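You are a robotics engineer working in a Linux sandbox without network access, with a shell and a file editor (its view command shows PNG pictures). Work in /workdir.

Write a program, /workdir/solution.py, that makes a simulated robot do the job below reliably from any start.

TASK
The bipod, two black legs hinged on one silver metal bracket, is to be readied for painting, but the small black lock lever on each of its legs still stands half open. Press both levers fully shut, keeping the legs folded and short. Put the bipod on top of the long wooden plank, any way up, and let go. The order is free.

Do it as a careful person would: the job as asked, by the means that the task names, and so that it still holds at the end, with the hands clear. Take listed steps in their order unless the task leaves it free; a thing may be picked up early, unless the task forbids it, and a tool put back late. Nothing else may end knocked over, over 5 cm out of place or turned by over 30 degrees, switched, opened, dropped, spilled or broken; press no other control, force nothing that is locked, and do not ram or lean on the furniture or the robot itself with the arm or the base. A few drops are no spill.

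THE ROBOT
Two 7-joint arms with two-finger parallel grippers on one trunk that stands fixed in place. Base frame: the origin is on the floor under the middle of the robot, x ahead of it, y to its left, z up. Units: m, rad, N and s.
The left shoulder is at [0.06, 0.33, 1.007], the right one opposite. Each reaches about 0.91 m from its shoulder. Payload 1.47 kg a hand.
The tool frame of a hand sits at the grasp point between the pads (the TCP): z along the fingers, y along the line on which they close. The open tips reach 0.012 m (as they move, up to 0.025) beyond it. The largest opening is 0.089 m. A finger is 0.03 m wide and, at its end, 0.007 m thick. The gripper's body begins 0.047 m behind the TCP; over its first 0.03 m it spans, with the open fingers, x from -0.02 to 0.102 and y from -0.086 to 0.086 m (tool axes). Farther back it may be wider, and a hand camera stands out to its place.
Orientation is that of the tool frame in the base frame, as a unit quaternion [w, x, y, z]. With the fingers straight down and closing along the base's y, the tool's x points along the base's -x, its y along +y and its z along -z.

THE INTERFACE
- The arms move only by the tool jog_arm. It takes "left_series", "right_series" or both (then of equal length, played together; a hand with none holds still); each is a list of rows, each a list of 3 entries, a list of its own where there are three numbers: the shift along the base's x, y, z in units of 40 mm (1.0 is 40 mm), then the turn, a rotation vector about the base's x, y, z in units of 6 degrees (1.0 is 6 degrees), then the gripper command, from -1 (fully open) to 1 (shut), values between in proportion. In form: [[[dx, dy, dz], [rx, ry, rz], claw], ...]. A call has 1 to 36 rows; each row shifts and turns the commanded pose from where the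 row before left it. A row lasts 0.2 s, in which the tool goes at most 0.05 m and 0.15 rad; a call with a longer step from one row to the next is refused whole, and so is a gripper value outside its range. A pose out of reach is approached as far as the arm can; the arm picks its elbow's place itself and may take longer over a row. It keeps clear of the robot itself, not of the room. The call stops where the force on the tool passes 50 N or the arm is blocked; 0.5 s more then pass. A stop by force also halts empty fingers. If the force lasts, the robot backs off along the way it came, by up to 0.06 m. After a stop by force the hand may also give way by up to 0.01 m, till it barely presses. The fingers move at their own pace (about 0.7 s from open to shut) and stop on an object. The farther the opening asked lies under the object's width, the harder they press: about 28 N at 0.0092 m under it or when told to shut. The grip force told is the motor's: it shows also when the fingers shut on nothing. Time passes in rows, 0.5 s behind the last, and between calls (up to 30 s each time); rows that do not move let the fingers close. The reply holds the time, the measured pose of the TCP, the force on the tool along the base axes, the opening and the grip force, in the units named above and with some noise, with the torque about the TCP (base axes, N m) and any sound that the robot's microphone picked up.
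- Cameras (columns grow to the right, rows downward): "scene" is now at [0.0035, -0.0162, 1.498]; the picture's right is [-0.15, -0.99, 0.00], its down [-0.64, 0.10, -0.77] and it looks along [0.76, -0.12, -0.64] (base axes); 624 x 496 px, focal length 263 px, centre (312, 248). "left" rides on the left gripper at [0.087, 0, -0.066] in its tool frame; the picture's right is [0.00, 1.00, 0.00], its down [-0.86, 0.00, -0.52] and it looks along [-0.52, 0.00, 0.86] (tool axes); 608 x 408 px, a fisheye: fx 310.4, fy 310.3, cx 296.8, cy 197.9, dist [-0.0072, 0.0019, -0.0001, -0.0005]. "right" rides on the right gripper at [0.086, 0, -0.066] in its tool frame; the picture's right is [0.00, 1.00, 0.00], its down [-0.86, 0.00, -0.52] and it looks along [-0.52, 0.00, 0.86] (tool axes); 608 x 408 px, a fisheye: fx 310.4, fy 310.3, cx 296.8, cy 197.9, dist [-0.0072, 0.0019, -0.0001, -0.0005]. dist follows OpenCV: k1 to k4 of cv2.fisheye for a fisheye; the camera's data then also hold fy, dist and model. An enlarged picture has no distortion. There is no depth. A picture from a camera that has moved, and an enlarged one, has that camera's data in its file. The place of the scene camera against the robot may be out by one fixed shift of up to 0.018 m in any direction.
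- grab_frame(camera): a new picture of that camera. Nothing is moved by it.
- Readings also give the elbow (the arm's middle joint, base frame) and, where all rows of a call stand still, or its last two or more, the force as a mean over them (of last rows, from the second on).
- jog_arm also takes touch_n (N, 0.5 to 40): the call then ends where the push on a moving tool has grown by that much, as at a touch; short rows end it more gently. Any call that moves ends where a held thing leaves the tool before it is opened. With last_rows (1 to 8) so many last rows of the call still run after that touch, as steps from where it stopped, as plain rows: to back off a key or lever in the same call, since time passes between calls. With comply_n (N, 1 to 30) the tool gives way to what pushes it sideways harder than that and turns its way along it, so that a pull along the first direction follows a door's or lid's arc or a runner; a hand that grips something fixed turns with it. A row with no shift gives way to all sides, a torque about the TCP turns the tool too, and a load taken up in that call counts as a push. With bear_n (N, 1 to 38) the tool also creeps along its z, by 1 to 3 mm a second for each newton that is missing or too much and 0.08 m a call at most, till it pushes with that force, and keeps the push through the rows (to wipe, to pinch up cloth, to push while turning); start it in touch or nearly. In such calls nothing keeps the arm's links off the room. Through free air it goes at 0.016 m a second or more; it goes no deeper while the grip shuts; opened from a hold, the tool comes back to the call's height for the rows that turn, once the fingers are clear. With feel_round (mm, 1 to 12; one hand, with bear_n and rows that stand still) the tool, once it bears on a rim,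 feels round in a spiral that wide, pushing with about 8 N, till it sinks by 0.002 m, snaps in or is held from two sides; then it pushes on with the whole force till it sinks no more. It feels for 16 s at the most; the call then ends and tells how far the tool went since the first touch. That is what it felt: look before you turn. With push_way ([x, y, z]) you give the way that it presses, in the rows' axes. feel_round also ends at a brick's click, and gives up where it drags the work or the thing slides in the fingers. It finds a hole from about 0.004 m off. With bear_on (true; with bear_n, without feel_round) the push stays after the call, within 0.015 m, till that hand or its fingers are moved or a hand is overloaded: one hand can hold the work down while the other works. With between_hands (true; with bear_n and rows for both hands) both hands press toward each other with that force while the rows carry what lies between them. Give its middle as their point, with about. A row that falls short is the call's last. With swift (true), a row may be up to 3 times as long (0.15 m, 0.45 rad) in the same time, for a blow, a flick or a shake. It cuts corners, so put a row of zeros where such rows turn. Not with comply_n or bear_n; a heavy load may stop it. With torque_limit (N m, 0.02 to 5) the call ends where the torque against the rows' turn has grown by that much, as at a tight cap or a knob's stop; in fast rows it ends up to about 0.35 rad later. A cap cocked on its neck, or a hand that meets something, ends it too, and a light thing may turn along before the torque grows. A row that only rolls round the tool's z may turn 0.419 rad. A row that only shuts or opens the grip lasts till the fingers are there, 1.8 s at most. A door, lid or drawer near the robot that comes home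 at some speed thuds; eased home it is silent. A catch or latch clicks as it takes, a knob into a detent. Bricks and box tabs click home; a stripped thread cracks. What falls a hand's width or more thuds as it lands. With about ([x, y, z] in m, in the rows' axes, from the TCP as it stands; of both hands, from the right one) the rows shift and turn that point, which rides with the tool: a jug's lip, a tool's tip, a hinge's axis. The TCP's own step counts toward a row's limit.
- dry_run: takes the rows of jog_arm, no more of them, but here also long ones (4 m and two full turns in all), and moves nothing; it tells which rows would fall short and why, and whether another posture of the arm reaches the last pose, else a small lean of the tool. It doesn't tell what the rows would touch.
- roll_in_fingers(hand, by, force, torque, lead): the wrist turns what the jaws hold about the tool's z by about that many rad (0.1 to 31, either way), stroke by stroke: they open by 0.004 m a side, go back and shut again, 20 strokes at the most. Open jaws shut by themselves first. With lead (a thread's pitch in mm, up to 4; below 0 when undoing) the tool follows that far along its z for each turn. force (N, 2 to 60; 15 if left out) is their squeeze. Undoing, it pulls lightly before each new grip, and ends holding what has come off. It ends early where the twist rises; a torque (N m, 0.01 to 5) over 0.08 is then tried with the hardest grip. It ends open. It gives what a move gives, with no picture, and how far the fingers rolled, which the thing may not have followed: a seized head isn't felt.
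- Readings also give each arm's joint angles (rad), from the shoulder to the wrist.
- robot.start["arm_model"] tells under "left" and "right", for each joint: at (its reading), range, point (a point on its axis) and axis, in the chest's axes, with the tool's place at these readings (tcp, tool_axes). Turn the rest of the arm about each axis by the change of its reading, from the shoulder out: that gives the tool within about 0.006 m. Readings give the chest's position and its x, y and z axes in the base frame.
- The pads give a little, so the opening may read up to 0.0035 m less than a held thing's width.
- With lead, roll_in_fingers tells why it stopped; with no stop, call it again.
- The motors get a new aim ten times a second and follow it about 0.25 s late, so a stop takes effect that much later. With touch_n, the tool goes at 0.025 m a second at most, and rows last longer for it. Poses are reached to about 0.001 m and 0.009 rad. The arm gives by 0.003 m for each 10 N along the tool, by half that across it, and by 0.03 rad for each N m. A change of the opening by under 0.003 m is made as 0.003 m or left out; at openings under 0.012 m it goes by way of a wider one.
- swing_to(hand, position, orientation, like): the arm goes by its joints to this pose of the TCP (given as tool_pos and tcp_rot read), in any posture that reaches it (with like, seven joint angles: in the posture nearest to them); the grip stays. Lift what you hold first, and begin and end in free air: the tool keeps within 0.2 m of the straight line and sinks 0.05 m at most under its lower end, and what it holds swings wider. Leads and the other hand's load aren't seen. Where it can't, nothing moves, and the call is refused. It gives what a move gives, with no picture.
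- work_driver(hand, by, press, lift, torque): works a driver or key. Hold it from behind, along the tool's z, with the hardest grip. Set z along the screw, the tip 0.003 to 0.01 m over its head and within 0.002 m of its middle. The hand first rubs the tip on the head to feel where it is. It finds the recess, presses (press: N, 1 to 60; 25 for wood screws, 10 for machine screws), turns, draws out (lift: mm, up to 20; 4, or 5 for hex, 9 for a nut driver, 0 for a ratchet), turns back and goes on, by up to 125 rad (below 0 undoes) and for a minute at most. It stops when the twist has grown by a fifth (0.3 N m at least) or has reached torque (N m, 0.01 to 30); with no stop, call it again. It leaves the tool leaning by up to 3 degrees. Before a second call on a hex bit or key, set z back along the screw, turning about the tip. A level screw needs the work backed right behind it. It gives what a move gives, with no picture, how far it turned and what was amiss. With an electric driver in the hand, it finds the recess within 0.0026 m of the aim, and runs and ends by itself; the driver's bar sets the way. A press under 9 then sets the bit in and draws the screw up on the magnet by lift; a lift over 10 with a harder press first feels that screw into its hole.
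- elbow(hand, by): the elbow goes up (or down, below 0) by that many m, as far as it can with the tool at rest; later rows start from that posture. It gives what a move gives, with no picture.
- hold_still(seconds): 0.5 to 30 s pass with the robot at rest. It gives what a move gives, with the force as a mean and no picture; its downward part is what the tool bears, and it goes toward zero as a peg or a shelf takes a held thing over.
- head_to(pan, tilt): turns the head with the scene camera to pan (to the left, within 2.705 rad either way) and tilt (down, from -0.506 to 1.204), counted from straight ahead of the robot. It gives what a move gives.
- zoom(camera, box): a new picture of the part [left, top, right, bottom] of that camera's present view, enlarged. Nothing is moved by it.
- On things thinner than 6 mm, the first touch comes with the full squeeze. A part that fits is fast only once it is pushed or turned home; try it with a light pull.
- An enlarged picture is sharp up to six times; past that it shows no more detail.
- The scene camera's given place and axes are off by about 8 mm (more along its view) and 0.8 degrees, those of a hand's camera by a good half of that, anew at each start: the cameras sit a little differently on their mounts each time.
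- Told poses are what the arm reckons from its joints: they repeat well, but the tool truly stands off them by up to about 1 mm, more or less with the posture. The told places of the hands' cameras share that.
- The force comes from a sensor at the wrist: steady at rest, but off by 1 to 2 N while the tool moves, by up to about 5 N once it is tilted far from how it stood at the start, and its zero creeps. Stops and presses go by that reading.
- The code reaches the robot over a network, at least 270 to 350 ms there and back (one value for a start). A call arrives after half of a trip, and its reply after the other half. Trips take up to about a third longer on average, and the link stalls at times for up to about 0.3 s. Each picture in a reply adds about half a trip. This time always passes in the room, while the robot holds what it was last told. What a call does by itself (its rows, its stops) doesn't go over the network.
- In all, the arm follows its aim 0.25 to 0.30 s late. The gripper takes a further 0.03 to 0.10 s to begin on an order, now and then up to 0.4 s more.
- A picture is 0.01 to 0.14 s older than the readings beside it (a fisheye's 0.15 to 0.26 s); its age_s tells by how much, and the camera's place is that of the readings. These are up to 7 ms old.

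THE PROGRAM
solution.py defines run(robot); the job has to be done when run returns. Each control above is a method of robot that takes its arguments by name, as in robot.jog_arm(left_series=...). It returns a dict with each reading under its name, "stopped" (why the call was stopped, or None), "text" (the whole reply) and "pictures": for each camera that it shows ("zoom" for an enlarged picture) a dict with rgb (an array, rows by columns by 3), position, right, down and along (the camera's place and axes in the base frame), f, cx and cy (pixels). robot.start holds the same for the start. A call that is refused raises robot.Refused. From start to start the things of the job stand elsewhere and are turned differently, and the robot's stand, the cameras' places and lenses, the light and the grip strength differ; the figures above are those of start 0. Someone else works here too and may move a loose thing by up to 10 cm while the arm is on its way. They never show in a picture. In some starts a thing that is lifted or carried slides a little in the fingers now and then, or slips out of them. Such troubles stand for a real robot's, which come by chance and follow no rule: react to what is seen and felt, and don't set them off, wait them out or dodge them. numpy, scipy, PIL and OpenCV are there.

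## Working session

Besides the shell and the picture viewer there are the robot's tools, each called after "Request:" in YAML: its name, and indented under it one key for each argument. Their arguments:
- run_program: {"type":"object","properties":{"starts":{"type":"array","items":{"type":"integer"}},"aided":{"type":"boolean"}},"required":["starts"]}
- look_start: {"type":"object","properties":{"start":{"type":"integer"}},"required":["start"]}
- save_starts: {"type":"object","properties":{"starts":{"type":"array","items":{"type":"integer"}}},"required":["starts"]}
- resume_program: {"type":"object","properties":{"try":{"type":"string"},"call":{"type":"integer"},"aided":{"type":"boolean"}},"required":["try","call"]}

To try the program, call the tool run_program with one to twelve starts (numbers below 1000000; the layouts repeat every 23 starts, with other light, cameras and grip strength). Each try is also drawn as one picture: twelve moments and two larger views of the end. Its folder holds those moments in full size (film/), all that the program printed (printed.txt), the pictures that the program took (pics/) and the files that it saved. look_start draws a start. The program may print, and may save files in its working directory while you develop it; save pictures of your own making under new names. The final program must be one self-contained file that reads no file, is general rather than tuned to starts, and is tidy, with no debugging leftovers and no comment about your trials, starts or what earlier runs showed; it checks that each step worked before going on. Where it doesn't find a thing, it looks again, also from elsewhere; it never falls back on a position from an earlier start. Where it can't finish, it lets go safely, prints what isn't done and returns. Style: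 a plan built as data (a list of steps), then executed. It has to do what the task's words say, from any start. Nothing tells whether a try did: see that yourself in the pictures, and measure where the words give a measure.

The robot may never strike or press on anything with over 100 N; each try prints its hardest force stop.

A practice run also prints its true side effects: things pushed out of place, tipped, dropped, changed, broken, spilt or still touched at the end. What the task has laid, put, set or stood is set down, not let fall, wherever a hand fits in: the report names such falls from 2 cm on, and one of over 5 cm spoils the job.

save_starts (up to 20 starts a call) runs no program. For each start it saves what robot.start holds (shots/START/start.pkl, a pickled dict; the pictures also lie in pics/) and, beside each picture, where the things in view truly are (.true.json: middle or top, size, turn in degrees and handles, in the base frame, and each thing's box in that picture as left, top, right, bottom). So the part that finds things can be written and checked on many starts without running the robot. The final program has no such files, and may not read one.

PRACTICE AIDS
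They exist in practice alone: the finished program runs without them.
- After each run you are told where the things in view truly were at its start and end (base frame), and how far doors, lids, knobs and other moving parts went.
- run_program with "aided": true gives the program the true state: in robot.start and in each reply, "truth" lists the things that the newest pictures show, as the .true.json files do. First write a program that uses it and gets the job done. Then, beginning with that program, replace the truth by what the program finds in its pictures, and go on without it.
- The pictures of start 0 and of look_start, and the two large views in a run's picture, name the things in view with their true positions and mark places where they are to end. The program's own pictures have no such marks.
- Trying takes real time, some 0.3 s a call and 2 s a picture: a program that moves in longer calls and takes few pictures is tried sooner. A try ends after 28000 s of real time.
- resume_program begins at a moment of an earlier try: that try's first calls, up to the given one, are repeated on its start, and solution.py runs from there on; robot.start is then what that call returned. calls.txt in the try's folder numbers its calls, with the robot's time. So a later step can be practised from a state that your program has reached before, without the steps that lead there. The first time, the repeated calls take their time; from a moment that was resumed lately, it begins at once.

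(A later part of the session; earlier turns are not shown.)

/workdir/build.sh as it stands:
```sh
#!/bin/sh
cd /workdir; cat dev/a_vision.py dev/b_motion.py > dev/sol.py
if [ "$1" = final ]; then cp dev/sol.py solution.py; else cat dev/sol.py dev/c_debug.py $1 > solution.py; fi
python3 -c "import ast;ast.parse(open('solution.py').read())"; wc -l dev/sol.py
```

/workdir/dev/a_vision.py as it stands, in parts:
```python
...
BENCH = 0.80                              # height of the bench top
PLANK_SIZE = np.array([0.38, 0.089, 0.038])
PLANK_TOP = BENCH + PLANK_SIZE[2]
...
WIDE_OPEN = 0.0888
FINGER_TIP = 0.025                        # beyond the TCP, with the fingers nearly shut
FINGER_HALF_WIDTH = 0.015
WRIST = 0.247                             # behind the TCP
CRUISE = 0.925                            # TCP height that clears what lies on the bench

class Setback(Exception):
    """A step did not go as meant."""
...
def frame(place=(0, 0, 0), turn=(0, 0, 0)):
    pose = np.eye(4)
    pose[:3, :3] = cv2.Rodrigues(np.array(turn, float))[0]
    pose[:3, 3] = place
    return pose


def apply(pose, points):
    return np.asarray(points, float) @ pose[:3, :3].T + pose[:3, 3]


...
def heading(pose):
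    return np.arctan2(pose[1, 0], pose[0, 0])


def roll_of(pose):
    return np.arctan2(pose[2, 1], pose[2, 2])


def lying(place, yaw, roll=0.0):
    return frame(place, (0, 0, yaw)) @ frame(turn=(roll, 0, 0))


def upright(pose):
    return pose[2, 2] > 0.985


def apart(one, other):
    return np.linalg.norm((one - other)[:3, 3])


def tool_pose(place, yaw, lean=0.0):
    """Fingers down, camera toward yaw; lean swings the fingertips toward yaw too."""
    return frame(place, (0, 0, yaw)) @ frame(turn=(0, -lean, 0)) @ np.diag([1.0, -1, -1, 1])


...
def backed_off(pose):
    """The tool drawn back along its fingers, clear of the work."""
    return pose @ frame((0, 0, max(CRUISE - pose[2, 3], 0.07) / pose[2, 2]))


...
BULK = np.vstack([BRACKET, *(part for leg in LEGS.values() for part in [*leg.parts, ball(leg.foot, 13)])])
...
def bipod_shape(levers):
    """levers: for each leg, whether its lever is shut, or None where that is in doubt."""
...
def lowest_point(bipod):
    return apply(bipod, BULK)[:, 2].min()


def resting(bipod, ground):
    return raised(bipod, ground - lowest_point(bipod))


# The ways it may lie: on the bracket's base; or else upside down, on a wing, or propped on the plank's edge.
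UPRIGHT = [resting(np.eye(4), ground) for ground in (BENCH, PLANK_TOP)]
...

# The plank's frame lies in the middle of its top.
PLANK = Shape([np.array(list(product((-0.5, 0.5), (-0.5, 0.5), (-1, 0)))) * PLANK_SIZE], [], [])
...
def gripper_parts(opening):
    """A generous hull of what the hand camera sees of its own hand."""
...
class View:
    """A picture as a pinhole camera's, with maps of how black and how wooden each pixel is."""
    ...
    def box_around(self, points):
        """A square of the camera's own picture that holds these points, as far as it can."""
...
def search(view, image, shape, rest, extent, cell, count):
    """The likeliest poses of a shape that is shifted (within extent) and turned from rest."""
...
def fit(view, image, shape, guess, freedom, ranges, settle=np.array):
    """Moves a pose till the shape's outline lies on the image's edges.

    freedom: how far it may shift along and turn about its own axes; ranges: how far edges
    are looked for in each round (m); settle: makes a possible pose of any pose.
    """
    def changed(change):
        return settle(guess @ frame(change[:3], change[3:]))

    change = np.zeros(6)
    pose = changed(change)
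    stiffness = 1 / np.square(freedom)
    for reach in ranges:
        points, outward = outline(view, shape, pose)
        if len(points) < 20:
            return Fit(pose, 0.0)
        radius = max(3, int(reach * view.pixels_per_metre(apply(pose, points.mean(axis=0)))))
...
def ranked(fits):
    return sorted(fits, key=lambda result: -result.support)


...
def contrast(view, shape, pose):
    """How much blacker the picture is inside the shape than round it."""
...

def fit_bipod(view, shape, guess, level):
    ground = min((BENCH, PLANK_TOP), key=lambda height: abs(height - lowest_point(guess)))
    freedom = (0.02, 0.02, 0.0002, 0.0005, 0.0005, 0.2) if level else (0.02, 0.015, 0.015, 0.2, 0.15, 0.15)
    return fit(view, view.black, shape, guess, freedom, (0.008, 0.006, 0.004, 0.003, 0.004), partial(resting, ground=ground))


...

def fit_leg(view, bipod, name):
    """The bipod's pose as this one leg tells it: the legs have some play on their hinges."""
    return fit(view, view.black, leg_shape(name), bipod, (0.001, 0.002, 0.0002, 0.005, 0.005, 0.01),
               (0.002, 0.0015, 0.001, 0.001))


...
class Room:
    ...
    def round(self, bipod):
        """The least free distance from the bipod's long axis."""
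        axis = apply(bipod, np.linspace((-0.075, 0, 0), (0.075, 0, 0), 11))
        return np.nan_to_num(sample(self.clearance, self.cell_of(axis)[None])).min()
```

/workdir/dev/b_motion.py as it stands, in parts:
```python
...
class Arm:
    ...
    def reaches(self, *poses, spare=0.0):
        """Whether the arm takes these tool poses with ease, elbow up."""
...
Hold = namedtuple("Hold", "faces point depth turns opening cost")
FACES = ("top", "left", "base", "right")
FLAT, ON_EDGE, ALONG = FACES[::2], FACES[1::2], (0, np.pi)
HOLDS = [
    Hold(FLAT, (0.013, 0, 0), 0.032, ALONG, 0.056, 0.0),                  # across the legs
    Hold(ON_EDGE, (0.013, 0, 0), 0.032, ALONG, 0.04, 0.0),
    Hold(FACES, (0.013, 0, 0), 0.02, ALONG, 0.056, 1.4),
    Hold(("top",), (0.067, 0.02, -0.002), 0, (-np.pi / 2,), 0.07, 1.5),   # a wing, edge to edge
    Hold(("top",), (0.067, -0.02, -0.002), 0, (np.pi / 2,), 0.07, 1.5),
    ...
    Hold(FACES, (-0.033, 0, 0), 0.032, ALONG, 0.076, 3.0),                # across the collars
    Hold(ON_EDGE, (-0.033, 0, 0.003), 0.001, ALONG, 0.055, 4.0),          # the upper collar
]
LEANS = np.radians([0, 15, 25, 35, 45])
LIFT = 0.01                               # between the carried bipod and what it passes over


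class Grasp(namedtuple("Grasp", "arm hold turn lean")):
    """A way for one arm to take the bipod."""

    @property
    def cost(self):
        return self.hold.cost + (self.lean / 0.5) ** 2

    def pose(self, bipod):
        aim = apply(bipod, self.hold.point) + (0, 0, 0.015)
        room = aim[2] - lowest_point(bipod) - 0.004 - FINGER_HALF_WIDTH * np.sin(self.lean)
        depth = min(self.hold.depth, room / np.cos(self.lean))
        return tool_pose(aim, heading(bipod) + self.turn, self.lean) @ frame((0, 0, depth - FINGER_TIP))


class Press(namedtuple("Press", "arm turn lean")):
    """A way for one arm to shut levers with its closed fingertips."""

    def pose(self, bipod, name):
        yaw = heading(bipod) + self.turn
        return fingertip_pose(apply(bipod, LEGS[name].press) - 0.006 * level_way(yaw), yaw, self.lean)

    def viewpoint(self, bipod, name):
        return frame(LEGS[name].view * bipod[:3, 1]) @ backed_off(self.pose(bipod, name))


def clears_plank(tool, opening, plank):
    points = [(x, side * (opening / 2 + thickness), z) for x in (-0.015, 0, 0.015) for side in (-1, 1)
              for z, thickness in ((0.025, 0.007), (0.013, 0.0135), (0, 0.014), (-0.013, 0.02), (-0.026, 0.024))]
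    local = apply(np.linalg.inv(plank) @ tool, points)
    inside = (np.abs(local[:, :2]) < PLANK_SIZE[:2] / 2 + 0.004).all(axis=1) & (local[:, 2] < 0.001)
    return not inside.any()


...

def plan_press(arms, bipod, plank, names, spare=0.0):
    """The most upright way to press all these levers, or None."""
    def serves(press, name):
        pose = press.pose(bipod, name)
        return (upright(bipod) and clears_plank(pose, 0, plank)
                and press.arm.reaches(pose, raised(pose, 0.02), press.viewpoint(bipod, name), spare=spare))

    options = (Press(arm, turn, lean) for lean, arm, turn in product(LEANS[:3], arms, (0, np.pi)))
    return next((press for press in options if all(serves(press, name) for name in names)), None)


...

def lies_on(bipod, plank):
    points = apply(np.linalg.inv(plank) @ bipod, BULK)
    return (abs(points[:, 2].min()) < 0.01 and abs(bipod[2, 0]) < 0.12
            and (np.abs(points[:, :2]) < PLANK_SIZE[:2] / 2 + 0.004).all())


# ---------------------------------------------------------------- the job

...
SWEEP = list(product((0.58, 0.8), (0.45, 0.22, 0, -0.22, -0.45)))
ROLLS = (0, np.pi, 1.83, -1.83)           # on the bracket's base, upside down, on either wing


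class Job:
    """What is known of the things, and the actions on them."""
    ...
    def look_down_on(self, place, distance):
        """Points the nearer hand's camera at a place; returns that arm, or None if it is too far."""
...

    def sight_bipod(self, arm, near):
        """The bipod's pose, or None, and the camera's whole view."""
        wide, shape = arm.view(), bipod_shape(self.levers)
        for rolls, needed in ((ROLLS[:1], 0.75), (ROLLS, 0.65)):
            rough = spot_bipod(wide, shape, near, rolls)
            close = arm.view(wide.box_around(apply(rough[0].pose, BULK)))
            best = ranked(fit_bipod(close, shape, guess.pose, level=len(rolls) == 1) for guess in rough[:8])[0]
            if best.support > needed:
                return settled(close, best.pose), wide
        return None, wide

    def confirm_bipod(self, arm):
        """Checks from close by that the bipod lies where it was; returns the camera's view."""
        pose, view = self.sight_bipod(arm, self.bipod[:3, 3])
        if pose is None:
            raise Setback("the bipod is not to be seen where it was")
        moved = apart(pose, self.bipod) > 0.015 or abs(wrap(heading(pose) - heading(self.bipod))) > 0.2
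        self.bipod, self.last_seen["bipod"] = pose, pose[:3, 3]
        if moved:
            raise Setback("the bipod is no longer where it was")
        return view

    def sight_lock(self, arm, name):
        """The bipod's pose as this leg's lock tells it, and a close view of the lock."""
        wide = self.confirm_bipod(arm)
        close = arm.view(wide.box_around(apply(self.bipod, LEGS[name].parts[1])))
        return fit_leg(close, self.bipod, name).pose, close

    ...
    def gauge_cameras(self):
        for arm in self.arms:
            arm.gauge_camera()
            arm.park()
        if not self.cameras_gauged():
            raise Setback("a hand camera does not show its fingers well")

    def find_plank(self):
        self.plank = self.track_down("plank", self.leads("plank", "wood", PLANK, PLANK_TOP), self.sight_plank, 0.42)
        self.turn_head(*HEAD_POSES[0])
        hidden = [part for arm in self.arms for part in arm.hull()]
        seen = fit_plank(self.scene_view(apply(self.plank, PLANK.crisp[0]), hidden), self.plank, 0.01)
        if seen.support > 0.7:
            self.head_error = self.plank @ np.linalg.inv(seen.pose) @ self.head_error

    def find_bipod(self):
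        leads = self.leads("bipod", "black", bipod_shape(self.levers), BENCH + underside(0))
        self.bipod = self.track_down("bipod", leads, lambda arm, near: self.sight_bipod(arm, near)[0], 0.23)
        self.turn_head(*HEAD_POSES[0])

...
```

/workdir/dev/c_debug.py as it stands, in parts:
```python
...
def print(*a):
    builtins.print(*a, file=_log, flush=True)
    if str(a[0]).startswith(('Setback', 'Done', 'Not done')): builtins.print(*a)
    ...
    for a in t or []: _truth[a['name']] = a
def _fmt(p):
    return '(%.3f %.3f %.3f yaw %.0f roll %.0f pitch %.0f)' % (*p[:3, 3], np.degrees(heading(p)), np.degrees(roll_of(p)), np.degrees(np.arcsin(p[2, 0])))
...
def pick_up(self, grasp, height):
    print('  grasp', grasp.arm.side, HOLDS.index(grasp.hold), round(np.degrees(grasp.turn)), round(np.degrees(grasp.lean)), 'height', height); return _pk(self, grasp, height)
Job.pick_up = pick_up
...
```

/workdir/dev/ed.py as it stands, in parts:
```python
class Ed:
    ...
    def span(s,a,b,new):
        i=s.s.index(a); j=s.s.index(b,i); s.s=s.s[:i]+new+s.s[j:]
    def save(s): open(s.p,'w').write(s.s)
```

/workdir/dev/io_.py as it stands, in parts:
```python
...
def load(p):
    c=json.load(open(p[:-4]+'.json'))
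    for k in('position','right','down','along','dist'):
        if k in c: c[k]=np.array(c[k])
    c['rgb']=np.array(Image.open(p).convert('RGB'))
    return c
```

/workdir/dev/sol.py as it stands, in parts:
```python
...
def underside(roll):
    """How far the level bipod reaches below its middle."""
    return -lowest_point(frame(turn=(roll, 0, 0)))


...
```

View /workdir/pics/a.png

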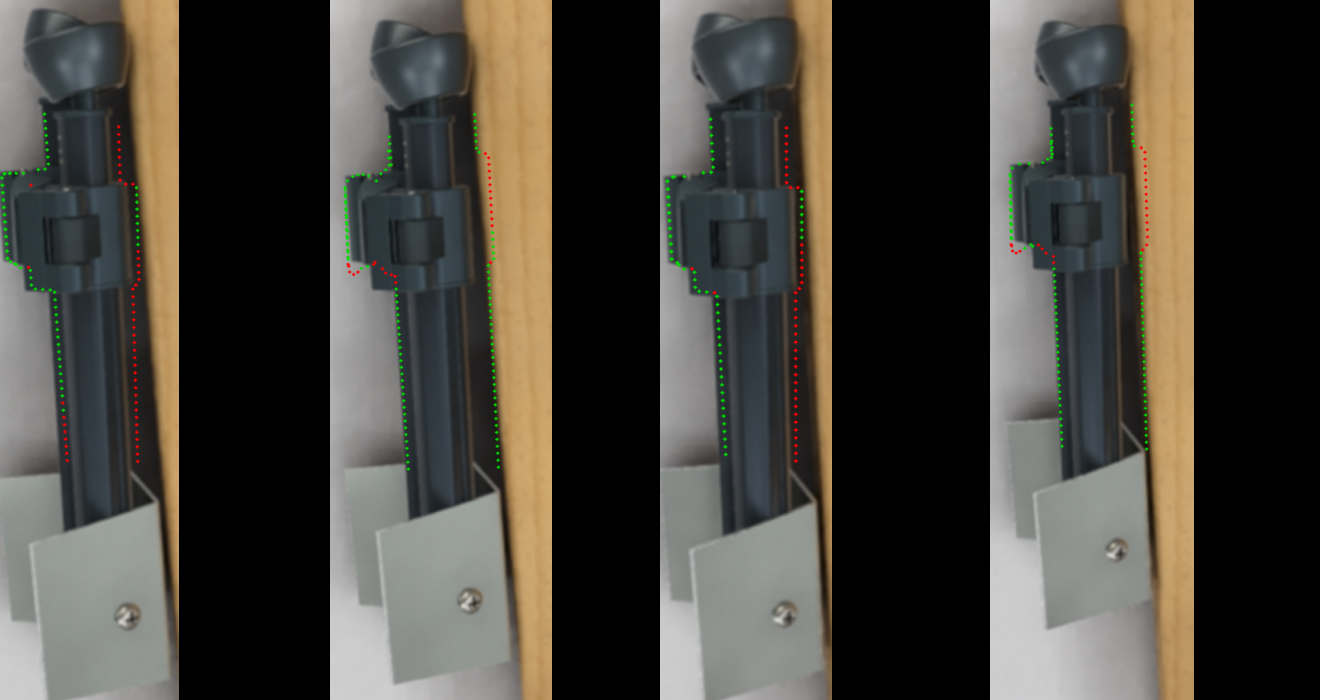

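```bash
cd /workdir && python3 - <<'E'
import sys; sys.path.insert(0,'dev'); from ed import Ed
e=Ed('dev/a_vision.py')
e.rep('''    freedom: how far it may shift along and turn about its own axes; ranges: how far edges
    are looked for in each round (m); settle: makes a possible pose of any pose.
    """
    def changed(change):
        return settle(guess @ frame(change[:3], change[3:]))
''','''    freedom: how far it may shift along and turn about its heading, the level line across it and the
    vertical; ranges: how far edges are looked for in each round (m); settle: corrects each pose tried.
    """
    level = frame(guess[:3, 3], (0, 0, heading(guess)))

    def changed(change):
        return settle(level @ frame(change[:3], change[3:]) @ np.linalg.inv(level) @ guess)
''')
e.span("# The ways it may lie","# The plank's frame",'''# The ways it may lie. play: in its roll and pitch; doubt: what the way's score is lowered by.
Lie = namedtuple("Lie", "roll pitch play ground doubt")
UPRIGHT = [Lie(0, 0, (0.0005, 0.0005), ground, 0) for ground in (BENCH, PLANK_TOP)]
UPSIDE_DOWN = [Lie(np.pi, 0.06, (0.05, 0.01), ground, 0.07) for ground in (BENCH, PLANK_TOP)]
ON_A_WING = [Lie(roll, 0, (0.2, 0.005), ground, 0.07) for roll in (1.6, -1.6) for ground in (BENCH, PLANK_TOP)]
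PROPPED = [Lie(roll, pitch, (0.2, 0.04), BENCH, 0.07) for roll in (0, np.pi) for pitch in (-0.23, 0.23)]
ALL_LIES = UPRIGHT + UPSIDE_DOWN + ON_A_WING + PROPPED

''')
e.span('def fit_bipod','def fit_leg','''Sighting = namedtuple("Sighting", "pose support lie")


def fit_bipod(view, shape, guess, lie):
    pose, edges = fit(view, view.black, shape, guess, (0.02, 0.02, 0.001, *lie.play, 0.2),
                      (0.008, 0.006, 0.004, 0.003, 0.004), partial(resting, ground=lie.ground))
    return Sighting(pose, edges * contrast(view, shape, pose) - lie.doubt, lie)


def spot_bipod(view, shape, near, lies):
    """Rough sightings of the bipod near a place, lying in any of these ways."""
    sightings = []
    for lie in lies:
        rest = resting(frame(near, (0, -lie.pitch, 0)) @ frame(turn=(lie.roll, 0, 0)), lie.ground)
        guesses = search(view, view.black, shape, rest, 0.14, 0.0025, 3)
        sightings += [fit_bipod(view, shape, guess, lie) for guess in guesses]
    return ranked(sightings)


''')
e.span('def lying(','def upright','')
e.rep('''def tool_pose(''','''def askew(one, other):
    return Rotation.from_matrix(one[:3, :3].T @ other[:3, :3]).magnitude()


def tool_pose(''')
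e.save()

e=Ed('dev/b_motion.py')
e.span('    def sight_bipod','    def sight_lock','''    def sight_bipod(self, arm, near):
        """The bipod's pose, or None, and the camera's whole view."""
        wide, shape = arm.view(), bipod_shape(self.levers)
        for lies, needed in ((UPRIGHT, 0.72), (ALL_LIES, 0.45)):
            rough = [guess for guess in spot_bipod(wide, shape, near, lies)
                     if guess.lie.ground == BENCH or over_plank(guess.pose[:3, 3], self.plank, 0.01)]
            close = arm.view(wide.box_around(apply(rough[0].pose, BULK)))
            best = ranked(fit_bipod(close, shape, guess.pose, guess.lie) for guess in rough)[0]
            if best.support > needed:
                return best.pose, wide
        return None, wide

    def confirm_bipod(self, arm):
        """Checks from close by that the bipod lies as it did; returns the camera's view."""
        pose, view = self.sight_bipod(arm, self.bipod[:3, 3])
        if pose is None:
            raise Setback("the bipod is not to be seen where it was")
        moved = apart(pose, self.bipod) > 0.015 or askew(pose, self.bipod) > (0.15 if upright(pose) else 0.5)
        self.bipod, self.last_seen["bipod"] = pose, pose[:3, 3]
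        if moved:
            raise Setback("the bipod no longer lies as it did")
        return view

''')
e.span('def clears_plank','def plan_press','''def over_plank(points, plank, margin):
    return (np.abs(apply(np.linalg.inv(plank), points)[..., :2]) < PLANK_SIZE[:2] / 2 + margin).all(axis=-1)


def clears_plank(tool, opening, plank):
    fingers = apply(tool, [(x, side * (opening / 2 + thickness), z) for x in (-0.015, 0, 0.015) for side in (-1, 1)
                           for z, thickness in FINGER_PROFILE])
    return not (over_plank(fingers, plank, 0.004) & (fingers[:, 2] < PLANK_TOP + 0.001)).any()


def grasps(arms, bipod, plank):
    """The grasps that are in reach, deep enough and clear of the plank, the best first."""
    def serves(grasp):
        pose = grasp.pose(bipod)
        return (grasp.depth(bipod) > grasp.hold.depth - 0.015 and grasp.arm.reaches(pose, backed_off(pose))
                and clears_plank(pose, grasp.hold.opening, plank))

    face = FACES[round(roll_of(bipod) / (np.pi / 2)) % 4]
    options = [Grasp(arm, hold, turn, lean, clearance)
               for arm, hold, lean, clearance in product(arms, HOLDS, LEANS, CLEARANCES)
               for turn in hold.turns if face in hold.faces and (turn in ALONG or upright(bipod))]
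    return sorted(filter(serves, options), key=lambda grasp: grasp.cost)


''')
e.span('class Grasp(','class Press(','''class Grasp(namedtuple("Grasp", "arm hold turn lean clearance")):
    """A way for one arm to take the bipod."""

    @property
    def cost(self):
        return self.hold.cost + (self.lean / 0.5) ** 2 + 30 * self.clearance

    def aim(self, bipod):
        return apply(bipod, self.hold.point) + (0, 0, 0.015)

    def depth(self, bipod):
        room = self.aim(bipod)[2] - lowest_point(bipod) - self.clearance - FINGER_HALF_WIDTH * np.sin(self.lean)
        return min(self.hold.depth, room / np.cos(self.lean))

    def pose(self, bipod):
        return (tool_pose(self.aim(bipod), heading(bipod) + self.turn, self.lean)
                @ frame((0, 0, self.depth(bipod) - FINGER_TIP)))


''')
e.rep('''    Hold(FACES, (0.013, 0, 0), 0.02, ALONG, 0.056, 1.4),\n''','')
e.rep("(-0.033, 0, 0.003), 0.001, ALONG","(-0.033, 0, 0.003), 0.009, ALONG")
e.rep("LIFT = 0.01  ","CLEARANCES = (0.004, PLANK_SIZE[2] + 0.002)  # of the fingertips, over the bipod's lowest point\nLIFT = 0.01  ")
e.span('def lies_on','# ---------------------------------------------------------------- the job','''def lies_on(bipod, plank):
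    return abs(lowest_point(bipod) - PLANK_TOP) < 0.01 and over_plank(apply(bipod, BULK), plank, 0.004).all()


''')
e.rep("ROLLS = (0, np.pi, 1.83, -1.83)           # on the bracket's base, upside down, on either wing\n","")
e.rep("BENCH + underside(0))","BENCH - lowest_point(np.eye(4)))")
e.save()
e=Ed('dev/a_vision.py')
e.rep("FINGER_HALF_WIDTH = 0.015\n","FINGER_HALF_WIDTH = 0.015\nFINGER_PROFILE = [(0.025, 0.007), (0.013, 0.0135), (0, 0.014), (-0.013, 0.02), (-0.026, 0.024)]  # z, thickness\n")
e.save()
e=Ed('dev/c_debug.py')
e.rep("def _fmt(p):","def lying(place, yaw): return frame(place, (0, 0, yaw))\ndef _fmt(p):")
e.rep("round(np.degrees(grasp.lean)), 'height'","round(np.degrees(grasp.lean)), grasp.clearance, 'height'")
e.save()
E
./build.sh
cat > dev/evalset.py <<'E'
from corpus import *
from sol import *
from multiprocessing import Pool
cv2.setNumThreads(1)
def views(s): return [View(s[k],s['corr'],[apply(s['tool'],p) for p in gripper_parts(WIDE_OPEN)]) for k in ('wide','zoom')]
def one(f):
    s=pickle.load(open(f,'rb')); w,z=views(s); sh=bipod_shape(s['levers']); P=s['pose']; out=[]
    for i,g in enumerate(spot_bipod(w,sh,P[:3,3]+(0.02,0.02,0),ALL_LIES)):
        if 'plank' in s and g.lie.ground!=BENCH and not over_plank(g.pose[:3,3],s['plank'],0.01): continue
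        r=fit_bipod(z,sh,g.pose,g.lie)
        out.append((g.lie in UPRIGHT,i,g.support,r.support,apart(r.pose,P)*1000,np.degrees(askew(r.pose,P)),r.pose,apart(g.pose,P)*1000))
    return f.split('set_')[1][:-4],P,out
if __name__=='__main__':
    with Pool() as p: R=p.map(one,sorted(glob.glob('/workdir/cache/set_*.pkl')))
    pickle.dump(R,open('/workdir/cache/eval.pkl','wb'))
E
cat > dev/show.py <<'E'
from corpus import *
R=pickle.load(open('/workdir/cache/eval.pkl','rb'))
sc=lambda c:c[3]
fmt=lambda c:'%s %.2f (%2.0fmm %3.0fdeg)'%('U' if c[0] else 'T',c[3],c[4],c[5]) if c else '-'
up=[]
for tag,P,cs in R:
    best=max(cs,key=sc); bad=[c for c in cs if not(c[4]<8 and c[5]<20)]; U=max([c for c in cs if c[0]],key=sc)
    if tag[0]=='T' or not best[0] or best[4]>4: print('%-10s r%4.0f p%3.0f'%(tag,np.degrees(roll_of(P)),np.degrees(np.arcsin(P[2,0]))),'best',fmt(best),'| U',fmt(U),'| bad',fmt(max(bad,key=sc)),'| rough0 %.0f'%cs[0][7])
    if tag[0]!='T': up.append((sc(best),max(sc(c) for c in bad if c[0]),max(sc(c) for c in bad),sc(U)-max(sc(c) for c in cs if not c[0]),cs[0][7],U[7]))
np.set_printoptions(precision=2,suppress=True,linewidth=150); print('upright set: best, badU, bad, margin U-T, rough0 err'); print(np.percentile(up,[0,5,50,95,100],axis=0))
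E
time python3 dev/evalset.py; python3 dev/show.py
```

```text
1075 dev/sol.py
10_025     r   0 p -0 best T 0.84 ( 5mm   4deg) | U U 0.78 ( 0mm   0deg) | bad U 0.51 (34mm 179deg) | rough0 1
3_043      r  -0 p  0 best T 0.74 ( 4mm   6deg) | U U 0.74 ( 0mm   0deg) | bad T 0.49 (22mm 152deg) | rough0 1
5_028      r   0 p -0 best T 0.80 ( 5mm   6deg) | U U 0.78 ( 0mm   0deg) | bad T 0.59 (10mm 171deg) | rough0 0
6_046      r   0 p -0 best T 0.81 ( 5mm   5deg) | U U 0.75 ( 0mm   0deg) | bad T 0.58 (10mm 173deg) | rough0 0
8_029      r   0 p -0 best T 0.77 ( 7mm   7deg) | U U 0.75 ( 0mm   0deg) | bad T 0.56 (13mm 173deg) | rough0 1
9_022      r   0 p -0 best T 0.77 ( 6mm   6deg) | U U 0.73 ( 0mm   0deg) | bad T 0.53 (10mm 173deg) | rough0 8
9_025      r   0 p -0 best T 0.80 ( 5mm   5deg) | U U 0.73 ( 0mm   0deg) | bad T 0.49 (25mm 180deg) | rough0 1
9_127      r   0 p -0 best T 0.83 ( 8mm   6deg) | U U 0.82 ( 0mm   0deg) | bad T 0.83 ( 8mm   6deg) | rough0 1
T09s29_02  r  78 p -0 best T 0.58 ( 3mm  14deg) | U U 0.15 (38mm 178deg) | bad T 0.44 (39mm 180deg) | rough0 4
T09s29_03  r  78 p -0 best T 0.50 (29mm 180deg) | U U 0.24 (14mm  78deg) | bad T 0.50 (29mm 180deg) | rough0 28
T09s4_02   r  94 p  0 best T 0.70 ( 2mm   2deg) | U U 0.16 (17mm  94deg) | bad T 0.44 ( 3mm 177deg) | rough0 1
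T09s4_03   r  94 p  0 best T 0.71 ( 2mm   2deg) | U U 0.16 (18mm  94deg) | bad T 0.36 ( 2mm 174deg) | rough0 2
T10s4_02   r  -2 p  0 best U 0.86 ( 1mm   2deg) | U U 0.86 ( 1mm   2deg) | bad T 0.57 (14mm 170deg) | rough0 0
T10s4_03   r  -2 p  0 best U 0.73 ( 0mm   2deg) | U U 0.73 ( 0mm   2deg) | bad U 0.48 (24mm 179deg) | rough0 0
T10s4_04   r  10 p-12 best T 0.63 ( 6mm   2deg) | U U 0.45 (26mm  16deg) | bad T 0.55 (10mm  25deg) | rough0 5
T10s4_05   r  10 p-12 best T 0.73 ( 5mm   2deg) | U U 0.48 (25mm  16deg) | bad T 0.59 ( 9mm  25deg) | rough0 4
T10s4_06   r  10 p-12 best T 0.74 ( 4mm   3deg) | U U 0.34 (27mm  16deg) | bad T 0.44 ( 8mm 165deg) | rough0 4
T10s4_07   r  15 p  3 best T 0.59 (17mm  82deg) | U U 0.36 ( 4mm  16deg) | bad T 0.59 (17mm  82deg) | rough0 18
T10s4_08   r  15 p  3 best T 0.37 (19mm 170deg) | U U 0.31 ( 4mm  16deg) | bad T 0.37 (19mm 170deg) | rough0 15
T10s4_09   r-178 p  3 best T 0.71 ( 2mm   3deg) | U U 0.51 (11mm 178deg) | bad U 0.51 (11mm 178deg) | rough0 4
T10s4_10   r-178 p  3 best T 0.73 ( 2mm   2deg) | U U 0.63 ( 9mm 178deg) | bad U 0.63 ( 9mm 178deg) | rough0 3
T10s4_11   r-178 p  3 best T 0.66 ( 2mm   2deg) | U U 0.50 ( 8mm 178deg) | bad U 0.50 ( 8mm 178deg) | rough0 3
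T10s4_12   r-179 p  4 best T 0.63 ( 2mm   4deg) | U U 0.47 (10mm 179deg) | bad U 0.47 (10mm 179deg) | rough0 3
T10s4_13   r-179 p  4 best T 0.63 ( 1mm   4deg) | U U 0.46 ( 8mm 179deg) | bad U 0.46 ( 8mm 179deg) | rough0 3
T10s4_14   r-179 p  4 best T 0.67 ( 2mm   0deg) | U U 0.58 ( 9mm 179deg) | bad U 0.58 ( 9mm 179deg) | rough0 2
T10s4_15   r-179 p  4 best T 0.61 ( 1mm   3deg) | U U 0.43 ( 8mm 179deg) | bad U 0.43 ( 8mm 179deg) | rough0 3
T10s4_16   r   3 p  2 best U 0.81 ( 1mm   4deg) | U U 0.81 ( 1mm   4deg) | bad T 0.51 (23mm 139deg) | rough0 1
T10s4_17   r   3 p  2 best U 0.74 ( 1mm   4deg) | U U 0.74 ( 1mm   4deg) | bad T 0.61 ( 8mm   7deg) | rough0 1
T10s4_18   r   3 p  2 best U 0.60 ( 1mm   4deg) | U U 0.60 ( 1mm   4deg) | bad T 0.44 ( 8mm   6deg) | rough0 1
T10s4_19   r  -1 p  1 best U 0.72 ( 1mm   2deg) | U U 0.72 ( 1mm   2deg) | bad T 0.46 (11mm 175deg) | rough0 1
T10s4_20   r  -1 p  1 best U 0.63 ( 1mm   2deg) | U U 0.63 ( 1mm   2deg) | bad U 0.45 (29mm 179deg) | rough0 1
T10s4_21   r   0 p-14 best T 0.70 ( 6mm   1deg) | U U 0.54 (27mm  15deg) | bad T 0.54 ( 7mm 145deg) | rough0 6
T10s4_22   r   0 p-14 best T 0.72 ( 4mm   1deg) | U U 0.48 (27mm  15deg) | bad T 0.50 (11mm  27deg) | rough0 5
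T10s4_23   r   0 p-14 best T 0.73 ( 4mm   2deg) | U U 0.34 (27mm  14deg) | bad T 0.54 ( 9mm  32deg) | rough0 4
T10s4_24   r  15 p-13 best T 0.67 (22mm  89deg) | U U 0.14 (39mm  26deg) | bad T 0.67 (22mm  89deg) | rough0 23
upright set: best, badU, bad, margin U-T, rough0 err
[[ 0.61  0.27  0.35 -0.07  0.11  0.11]
 [ 0.71  0.28  0.41 -0.02  0.26  0.26]
 [ 0.81  0.36  0.52  0.08  0.48  0.48]
 [ 0.91  0.49  0.69  0.19  0.87  0.74]
 [ 0.94  0.6   0.83  0.28  8.4   1.13]]
real	2m26.917s
user	4m36.391s
sys	0m1.818s
```

```bash
cd /workdir && python3 - <<'E'
import sys; sys.path.insert(0,'dev'); from ed import Ed
e=Ed('dev/a_vision.py')
e.rep('''    return Sighting(pose, edges * contrast(view, shape, pose) - lie.doubt, lie)
''','''    possible = upright(pose) == (lie in UPRIGHT)
    return Sighting(pose, possible * edges * contrast(view, shape, pose) - lie.doubt, lie)
''')
e.save()
E
cat > dev/x.py <<'E'


def run(robot):
    job = Job(robot); job.gauge_cameras(); job.find_plank()
    for x, y in [(0.8, 0.45), (0.8, 0.62), (0.6, 0.7), (0.9, 0.5), (0.58, 0.45), (0.8, -0.22), (0.8, -0.45), (0.58, -0.45), (0.58, -0.22), (0.95, 0.1)]:
        place = np.array([x, y, 0.815]); print('at', x, y)
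        try:
            arm = job.look_down_on(place, 0.23)
            if arm: print('  ->', job.sight_bipod(arm, place)[0] is not None)
        except Setback as e: print('Setback', e)
E
./build.sh dev/x.py
```

```text
1076 dev/sol.py
```

Request:
run_program:
  starts: [28]

```text
start 28: the program ran to its end; ended at 101 s after 58 calls; force stops 0; side effects: none; picture: runs/011_start28/film.png
truly, at the start (base frame, m): left leg lock lever middle [0.666, 0.006, 0.825], turned to 45.0 degrees (shut 0.0, open 80.0); right leg lock lever middle [0.637, -0.024, 0.833], turned to 45.0 degrees (shut 0.0, open 80.0); bipod middle [0.733, -0.077, 0.82], turned -38.0 degrees; length of timber middle [0.523, -0.322, 0.819], turned -64.0 degrees; right swivel foot middle [0.602, 0.006, 0.815], turned to 26.5 degrees (shut -32.0, open 32.0); left swivel foot middle [0.623, 0.025, 0.813], turned to -7.7 degrees (shut -32.0, open 32.0); right inner leg tube middle [0.662, -0.039, 0.816], slid to -0.0 (shut 0.0, open 0.085); right bipod leg middle [0.67, -0.044, 0.817], turned to -0.1 degrees (shut 0.0, open 90.0); left inner leg tube middle [0.682, -0.021, 0.814], slid to -0.0 (shut 0.0, open 0.085); left bipod leg middle [0.688, -0.026, 0.814], turned to -0.1 degrees (shut 0.0, open 90.0)
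truly, at the end (base frame, m): bipod middle [0.733, -0.077, 0.82], turned -38.0 degrees; length of timber middle [0.523, -0.322, 0.819], turned -64.0 degrees; backing block middle [1.01, 0.25, 0.811], turned -90.0 degrees; silver pivot screw middle [0.744, -0.069, 0.815], turned to 1620.0 degrees (shut 0.0, open 1720.0); left bipod leg middle [0.688, -0.026, 0.814], turned to -0.1 degrees (shut 0.0, open 90.0); gold screw point middle [0.729, -0.081, 0.817], slid to -0.0 (shut 0.0, open 0.007); brass pin middle [1.09, -0.008, 0.803], turned -90.0 degrees; right bipod leg middle [0.67, -0.044, 0.817], turned to -0.1 degrees (shut 0.0, open 90.0); left swivel foot middle [0.623, 0.025, 0.813], turned to -7.7 degrees (shut -32.0, open 32.0); chuck key middle [1.124, 0.02, 0.805], turned -90.0 degrees; right swivel foot middle [0.602, 0.006, 0.815], turned to 26.5 degrees (shut -32.0, open 32.0); spare rubber foot middle [0.75, 0.385, 0.808], turned -90.0 degrees; spare screw middle [1.076, 0.349, 0.807], turned 78.0 degrees; spare screw middle [1.104, 0.339, 0.807], turned -115.0 degrees; parts dish middle [1.1, 0.35, 0.81], turned -90.0 degrees; spare rubber foot middle [0.735, 0.425, 0.808], turned -50.0 degrees
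truly, parts that move: left leg lock lever turns from 0 (shut) to 80 (open) degrees: 45 at the start, 45 to 45 on the way, 45 at the end; right leg lock lever turns from 0 (shut) to 80 (open) degrees: 45 at the start, 45 to 45 on the way, 45 at the end; right swivel foot turns from -32 (shut) to 32 (open) degrees: 26.5 at the start, 26.5 to 26.5 on the way, 26.5 at the end; left swivel foot turns from -32 (shut) to 32 (open) degrees: -7.7 at the start, -7.7 to -7.7 on the way, -7.7 at the end; right inner leg tube slides from 0 (shut) to 85 (open) mm: -0 at the start, -0 to -0 on the way, -0 at the end; right bipod leg turns from 0 (shut) to 90 (open) degrees: -0.1 at the start, -0.1 to -0.1 on the way, -0.1 at the end; left inner leg tube slides from 0 (shut) to 85 (open) mm: -0 at the start, -0 to -0 on the way, -0 at the end; left bipod leg turns from 0 (shut) to 90 (open) degrees: -0.1 at the start, -0.1 to -0.1 on the way, -0.1 at the end
```

```bash
cd /workdir && grep -E '^at|fits|->  *(True|False)|Setback' runs/011_start28/debug.txt | cut -c1-120
```

```text
   fits [1.0, 1.0, 0.74, 0.74] (0.523 -0.322 0.838 yaw 117 roll 0 pitch 0)
at 0.8 0.45
   fits [np.float64(0.03), np.float64(0.02), np.float64(0.02), np.float64(0.02), np.float64(0.01), np.float64(0.01)] (0.
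   fits [np.float64(0.04), np.float64(0.03), np.float64(0.01)] (0.816 0.453 0.815 yaw -150 roll -0 pitch 0)
   fits [np.float64(0.03), np.float64(0.03), np.float64(0.02), np.float64(0.02), np.float64(0.02), np.float64(0.01)] (0.
   fits [np.float64(0.03), np.float64(0.03), np.float64(0.01), np.float64(-0.0), np.float64(-0.0), np.float64(-0.02)] (0
  -> False
at 0.8 0.62
   fits [np.float64(0.15), np.float64(0.06), np.float64(0.03), np.float64(0.03), np.float64(0.0), np.float64(0.0)] (0.85
   fits [np.float64(0.08), np.float64(0.06), np.float64(0.0)] (0.807 0.483 0.815 yaw 172 roll -0 pitch 0)
   fits [np.float64(0.17), np.float64(0.15), np.float64(0.15), np.float64(0.09), np.float64(0.09), np.float64(0.07)] (0.
   fits [np.float64(0.08), np.float64(0.01), np.float64(0.0), np.float64(0.0), np.float64(-0.05), np.float64(-0.06)] (0.
  -> False
at 0.6 0.7
   fits [np.float64(0.11), np.float64(0.1), np.float64(0.05), np.float64(0.03), np.float64(0.02), np.float64(0.01)] (0.5
   fits [np.float64(0.06), np.float64(0.03), np.float64(0.02)] (0.511 0.828 0.815 yaw -134 roll -0 pitch 0)
   fits [np.float64(0.14), np.float64(0.11), np.float64(0.11), np.float64(0.1), np.float64(0.06), np.float64(0.06)] (0.5
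   fits [np.float64(0.13), np.float64(0.11), np.float64(0.09), np.float64(0.07), np.float64(0.07), np.float64(0.05)] (0.
  -> False
at 0.9 0.5
   fits [np.float64(0.29), np.float64(0.24), np.float64(0.1), np.float64(0.07), np.float64(0.04), np.float64(0.01)] (1.0
   fits [np.float64(0.11), np.float64(0.08), np.float64(0.01)] (0.845 0.477 0.815 yaw -166 roll -0 pitch 0)
   fits [np.float64(0.32), np.float64(0.29), np.float64(0.24), np.float64(0.24), np.float64(0.16), np.float64(0.12)] (1.
   fits [np.float64(0.3), np.float64(0.28), np.float64(0.25), np.float64(0.21), np.float64(0.2), np.float64(0.16)] (1.04
  -> False
at 0.58 0.45
   fits [np.float64(0.27), np.float64(0.24), np.float64(0.2), np.float64(0.04), np.float64(0.0), np.float64(-0.0)] (0.44
   fits [np.float64(0.14), np.float64(0.0), np.float64(-0.0)] (0.434 0.335 0.815 yaw 56 roll -0 pitch 0)
   fits [np.float64(0.42), np.float64(0.27), np.float64(0.25), np.float64(0.24), np.float64(0.24), np.float64(0.2)] (0.4
   fits [np.float64(0.27), np.float64(0.14), np.float64(0.14), np.float64(0.13), np.float64(0.09), np.float64(0.06)] (0.
  -> False
at 0.8 -0.22
   fits [np.float64(0.32), np.float64(0.25), np.float64(0.23), np.float64(0.05), np.float64(0.03), np.float64(0.02)] (0.
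   fits [np.float64(0.32), np.float64(0.06), np.float64(0.0)] (0.740 -0.085 0.815 yaw -43 roll 0 pitch -0)
   fits [np.float64(0.34), np.float64(0.32), np.float64(0.27), np.float64(0.26), np.float64(0.26), np.float64(0.25)] (0.
   fits [np.float64(0.35), np.float64(0.31), np.float64(0.24), np.float64(0.23), np.float64(0.21), np.float64(0.2)] (0.7
  -> False
at 0.8 -0.45
   fits [np.float64(0.11), np.float64(0.08), np.float64(0.06), np.float64(0.05), np.float64(0.03), np.float64(0.02)] (0.
   fits [np.float64(0.11), np.float64(0.08), np.float64(0.03)] (0.884 -0.315 0.815 yaw -148 roll -0 pitch 0)
   fits [np.float64(0.13), np.float64(0.11), np.float64(0.09), np.float64(0.08), np.float64(0.08), np.float64(0.07)] (0.
   fits [np.float64(0.14), np.float64(0.11), np.float64(0.1), np.float64(0.08), np.float64(0.07), np.float64(0.06)] (0.8
  -> False
at 0.58 -0.45
   fits [np.float64(0.17), np.float64(0.07), np.float64(0.03), np.float64(0.0), np.float64(0.0), np.float64(0.0)] (0.441
   fits [np.float64(0.09), np.float64(0.03), np.float64(0.0), np.float64(0.0), np.float64(0.0)] (0.490 -0.332 0.853 yaw 
   fits [np.float64(0.26), np.float64(0.21), np.float64(0.17), np.float64(0.17), np.float64(0.16), np.float64(0.1)] (0.4
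   fits [np.float64(0.21), np.float64(0.12), np.float64(0.12), np.float64(0.09), np.float64(0.08), np.float64(0.03)] (0.
  -> False
at 0.58 -0.22
   fits [np.float64(0.34), np.float64(0.24), np.float64(0.08), np.float64(0.0), np.float64(-0.0), np.float64(0.0)] (0.67
   fits [np.float64(0.14), np.float64(0.0), np.float64(0.0), np.float64(0.0)] (0.721 -0.075 0.815 yaw -44 roll 0 pitch -
   fits [np.float64(0.34), np.float64(0.25), np.float64(0.24), np.float64(0.24), np.float64(0.23), np.float64(0.22)] (0.
   fits [np.float64(0.22), np.float64(0.17), np.float64(0.13), np.float64(0.12), np.float64(0.1), np.float64(0.08)] (0.6
  -> False
at 0.95 0.1
   fits [np.float64(0.0), np.float64(0.0), np.float64(0.0), np.float64(0.0), np.float64(0.0), np.float64(0.0)] (0.810 -0
   fits [np.float64(0.0), np.float64(0.0), np.float64(0.0)] (0.810 -0.020 0.815 yaw -138 roll 0 pitch 0)
   fits [np.float64(0.0), np.float64(0.0), np.float64(0.0), np.float64(0.0), np.float64(0.0), np.float64(0.0)] (0.810 -0
   fits [np.float64(0.0), np.float64(0.0), np.float64(0.0), np.float64(-0.07), np.float64(-0.07), np.float64(-0.07)] (0.
  -> False
```

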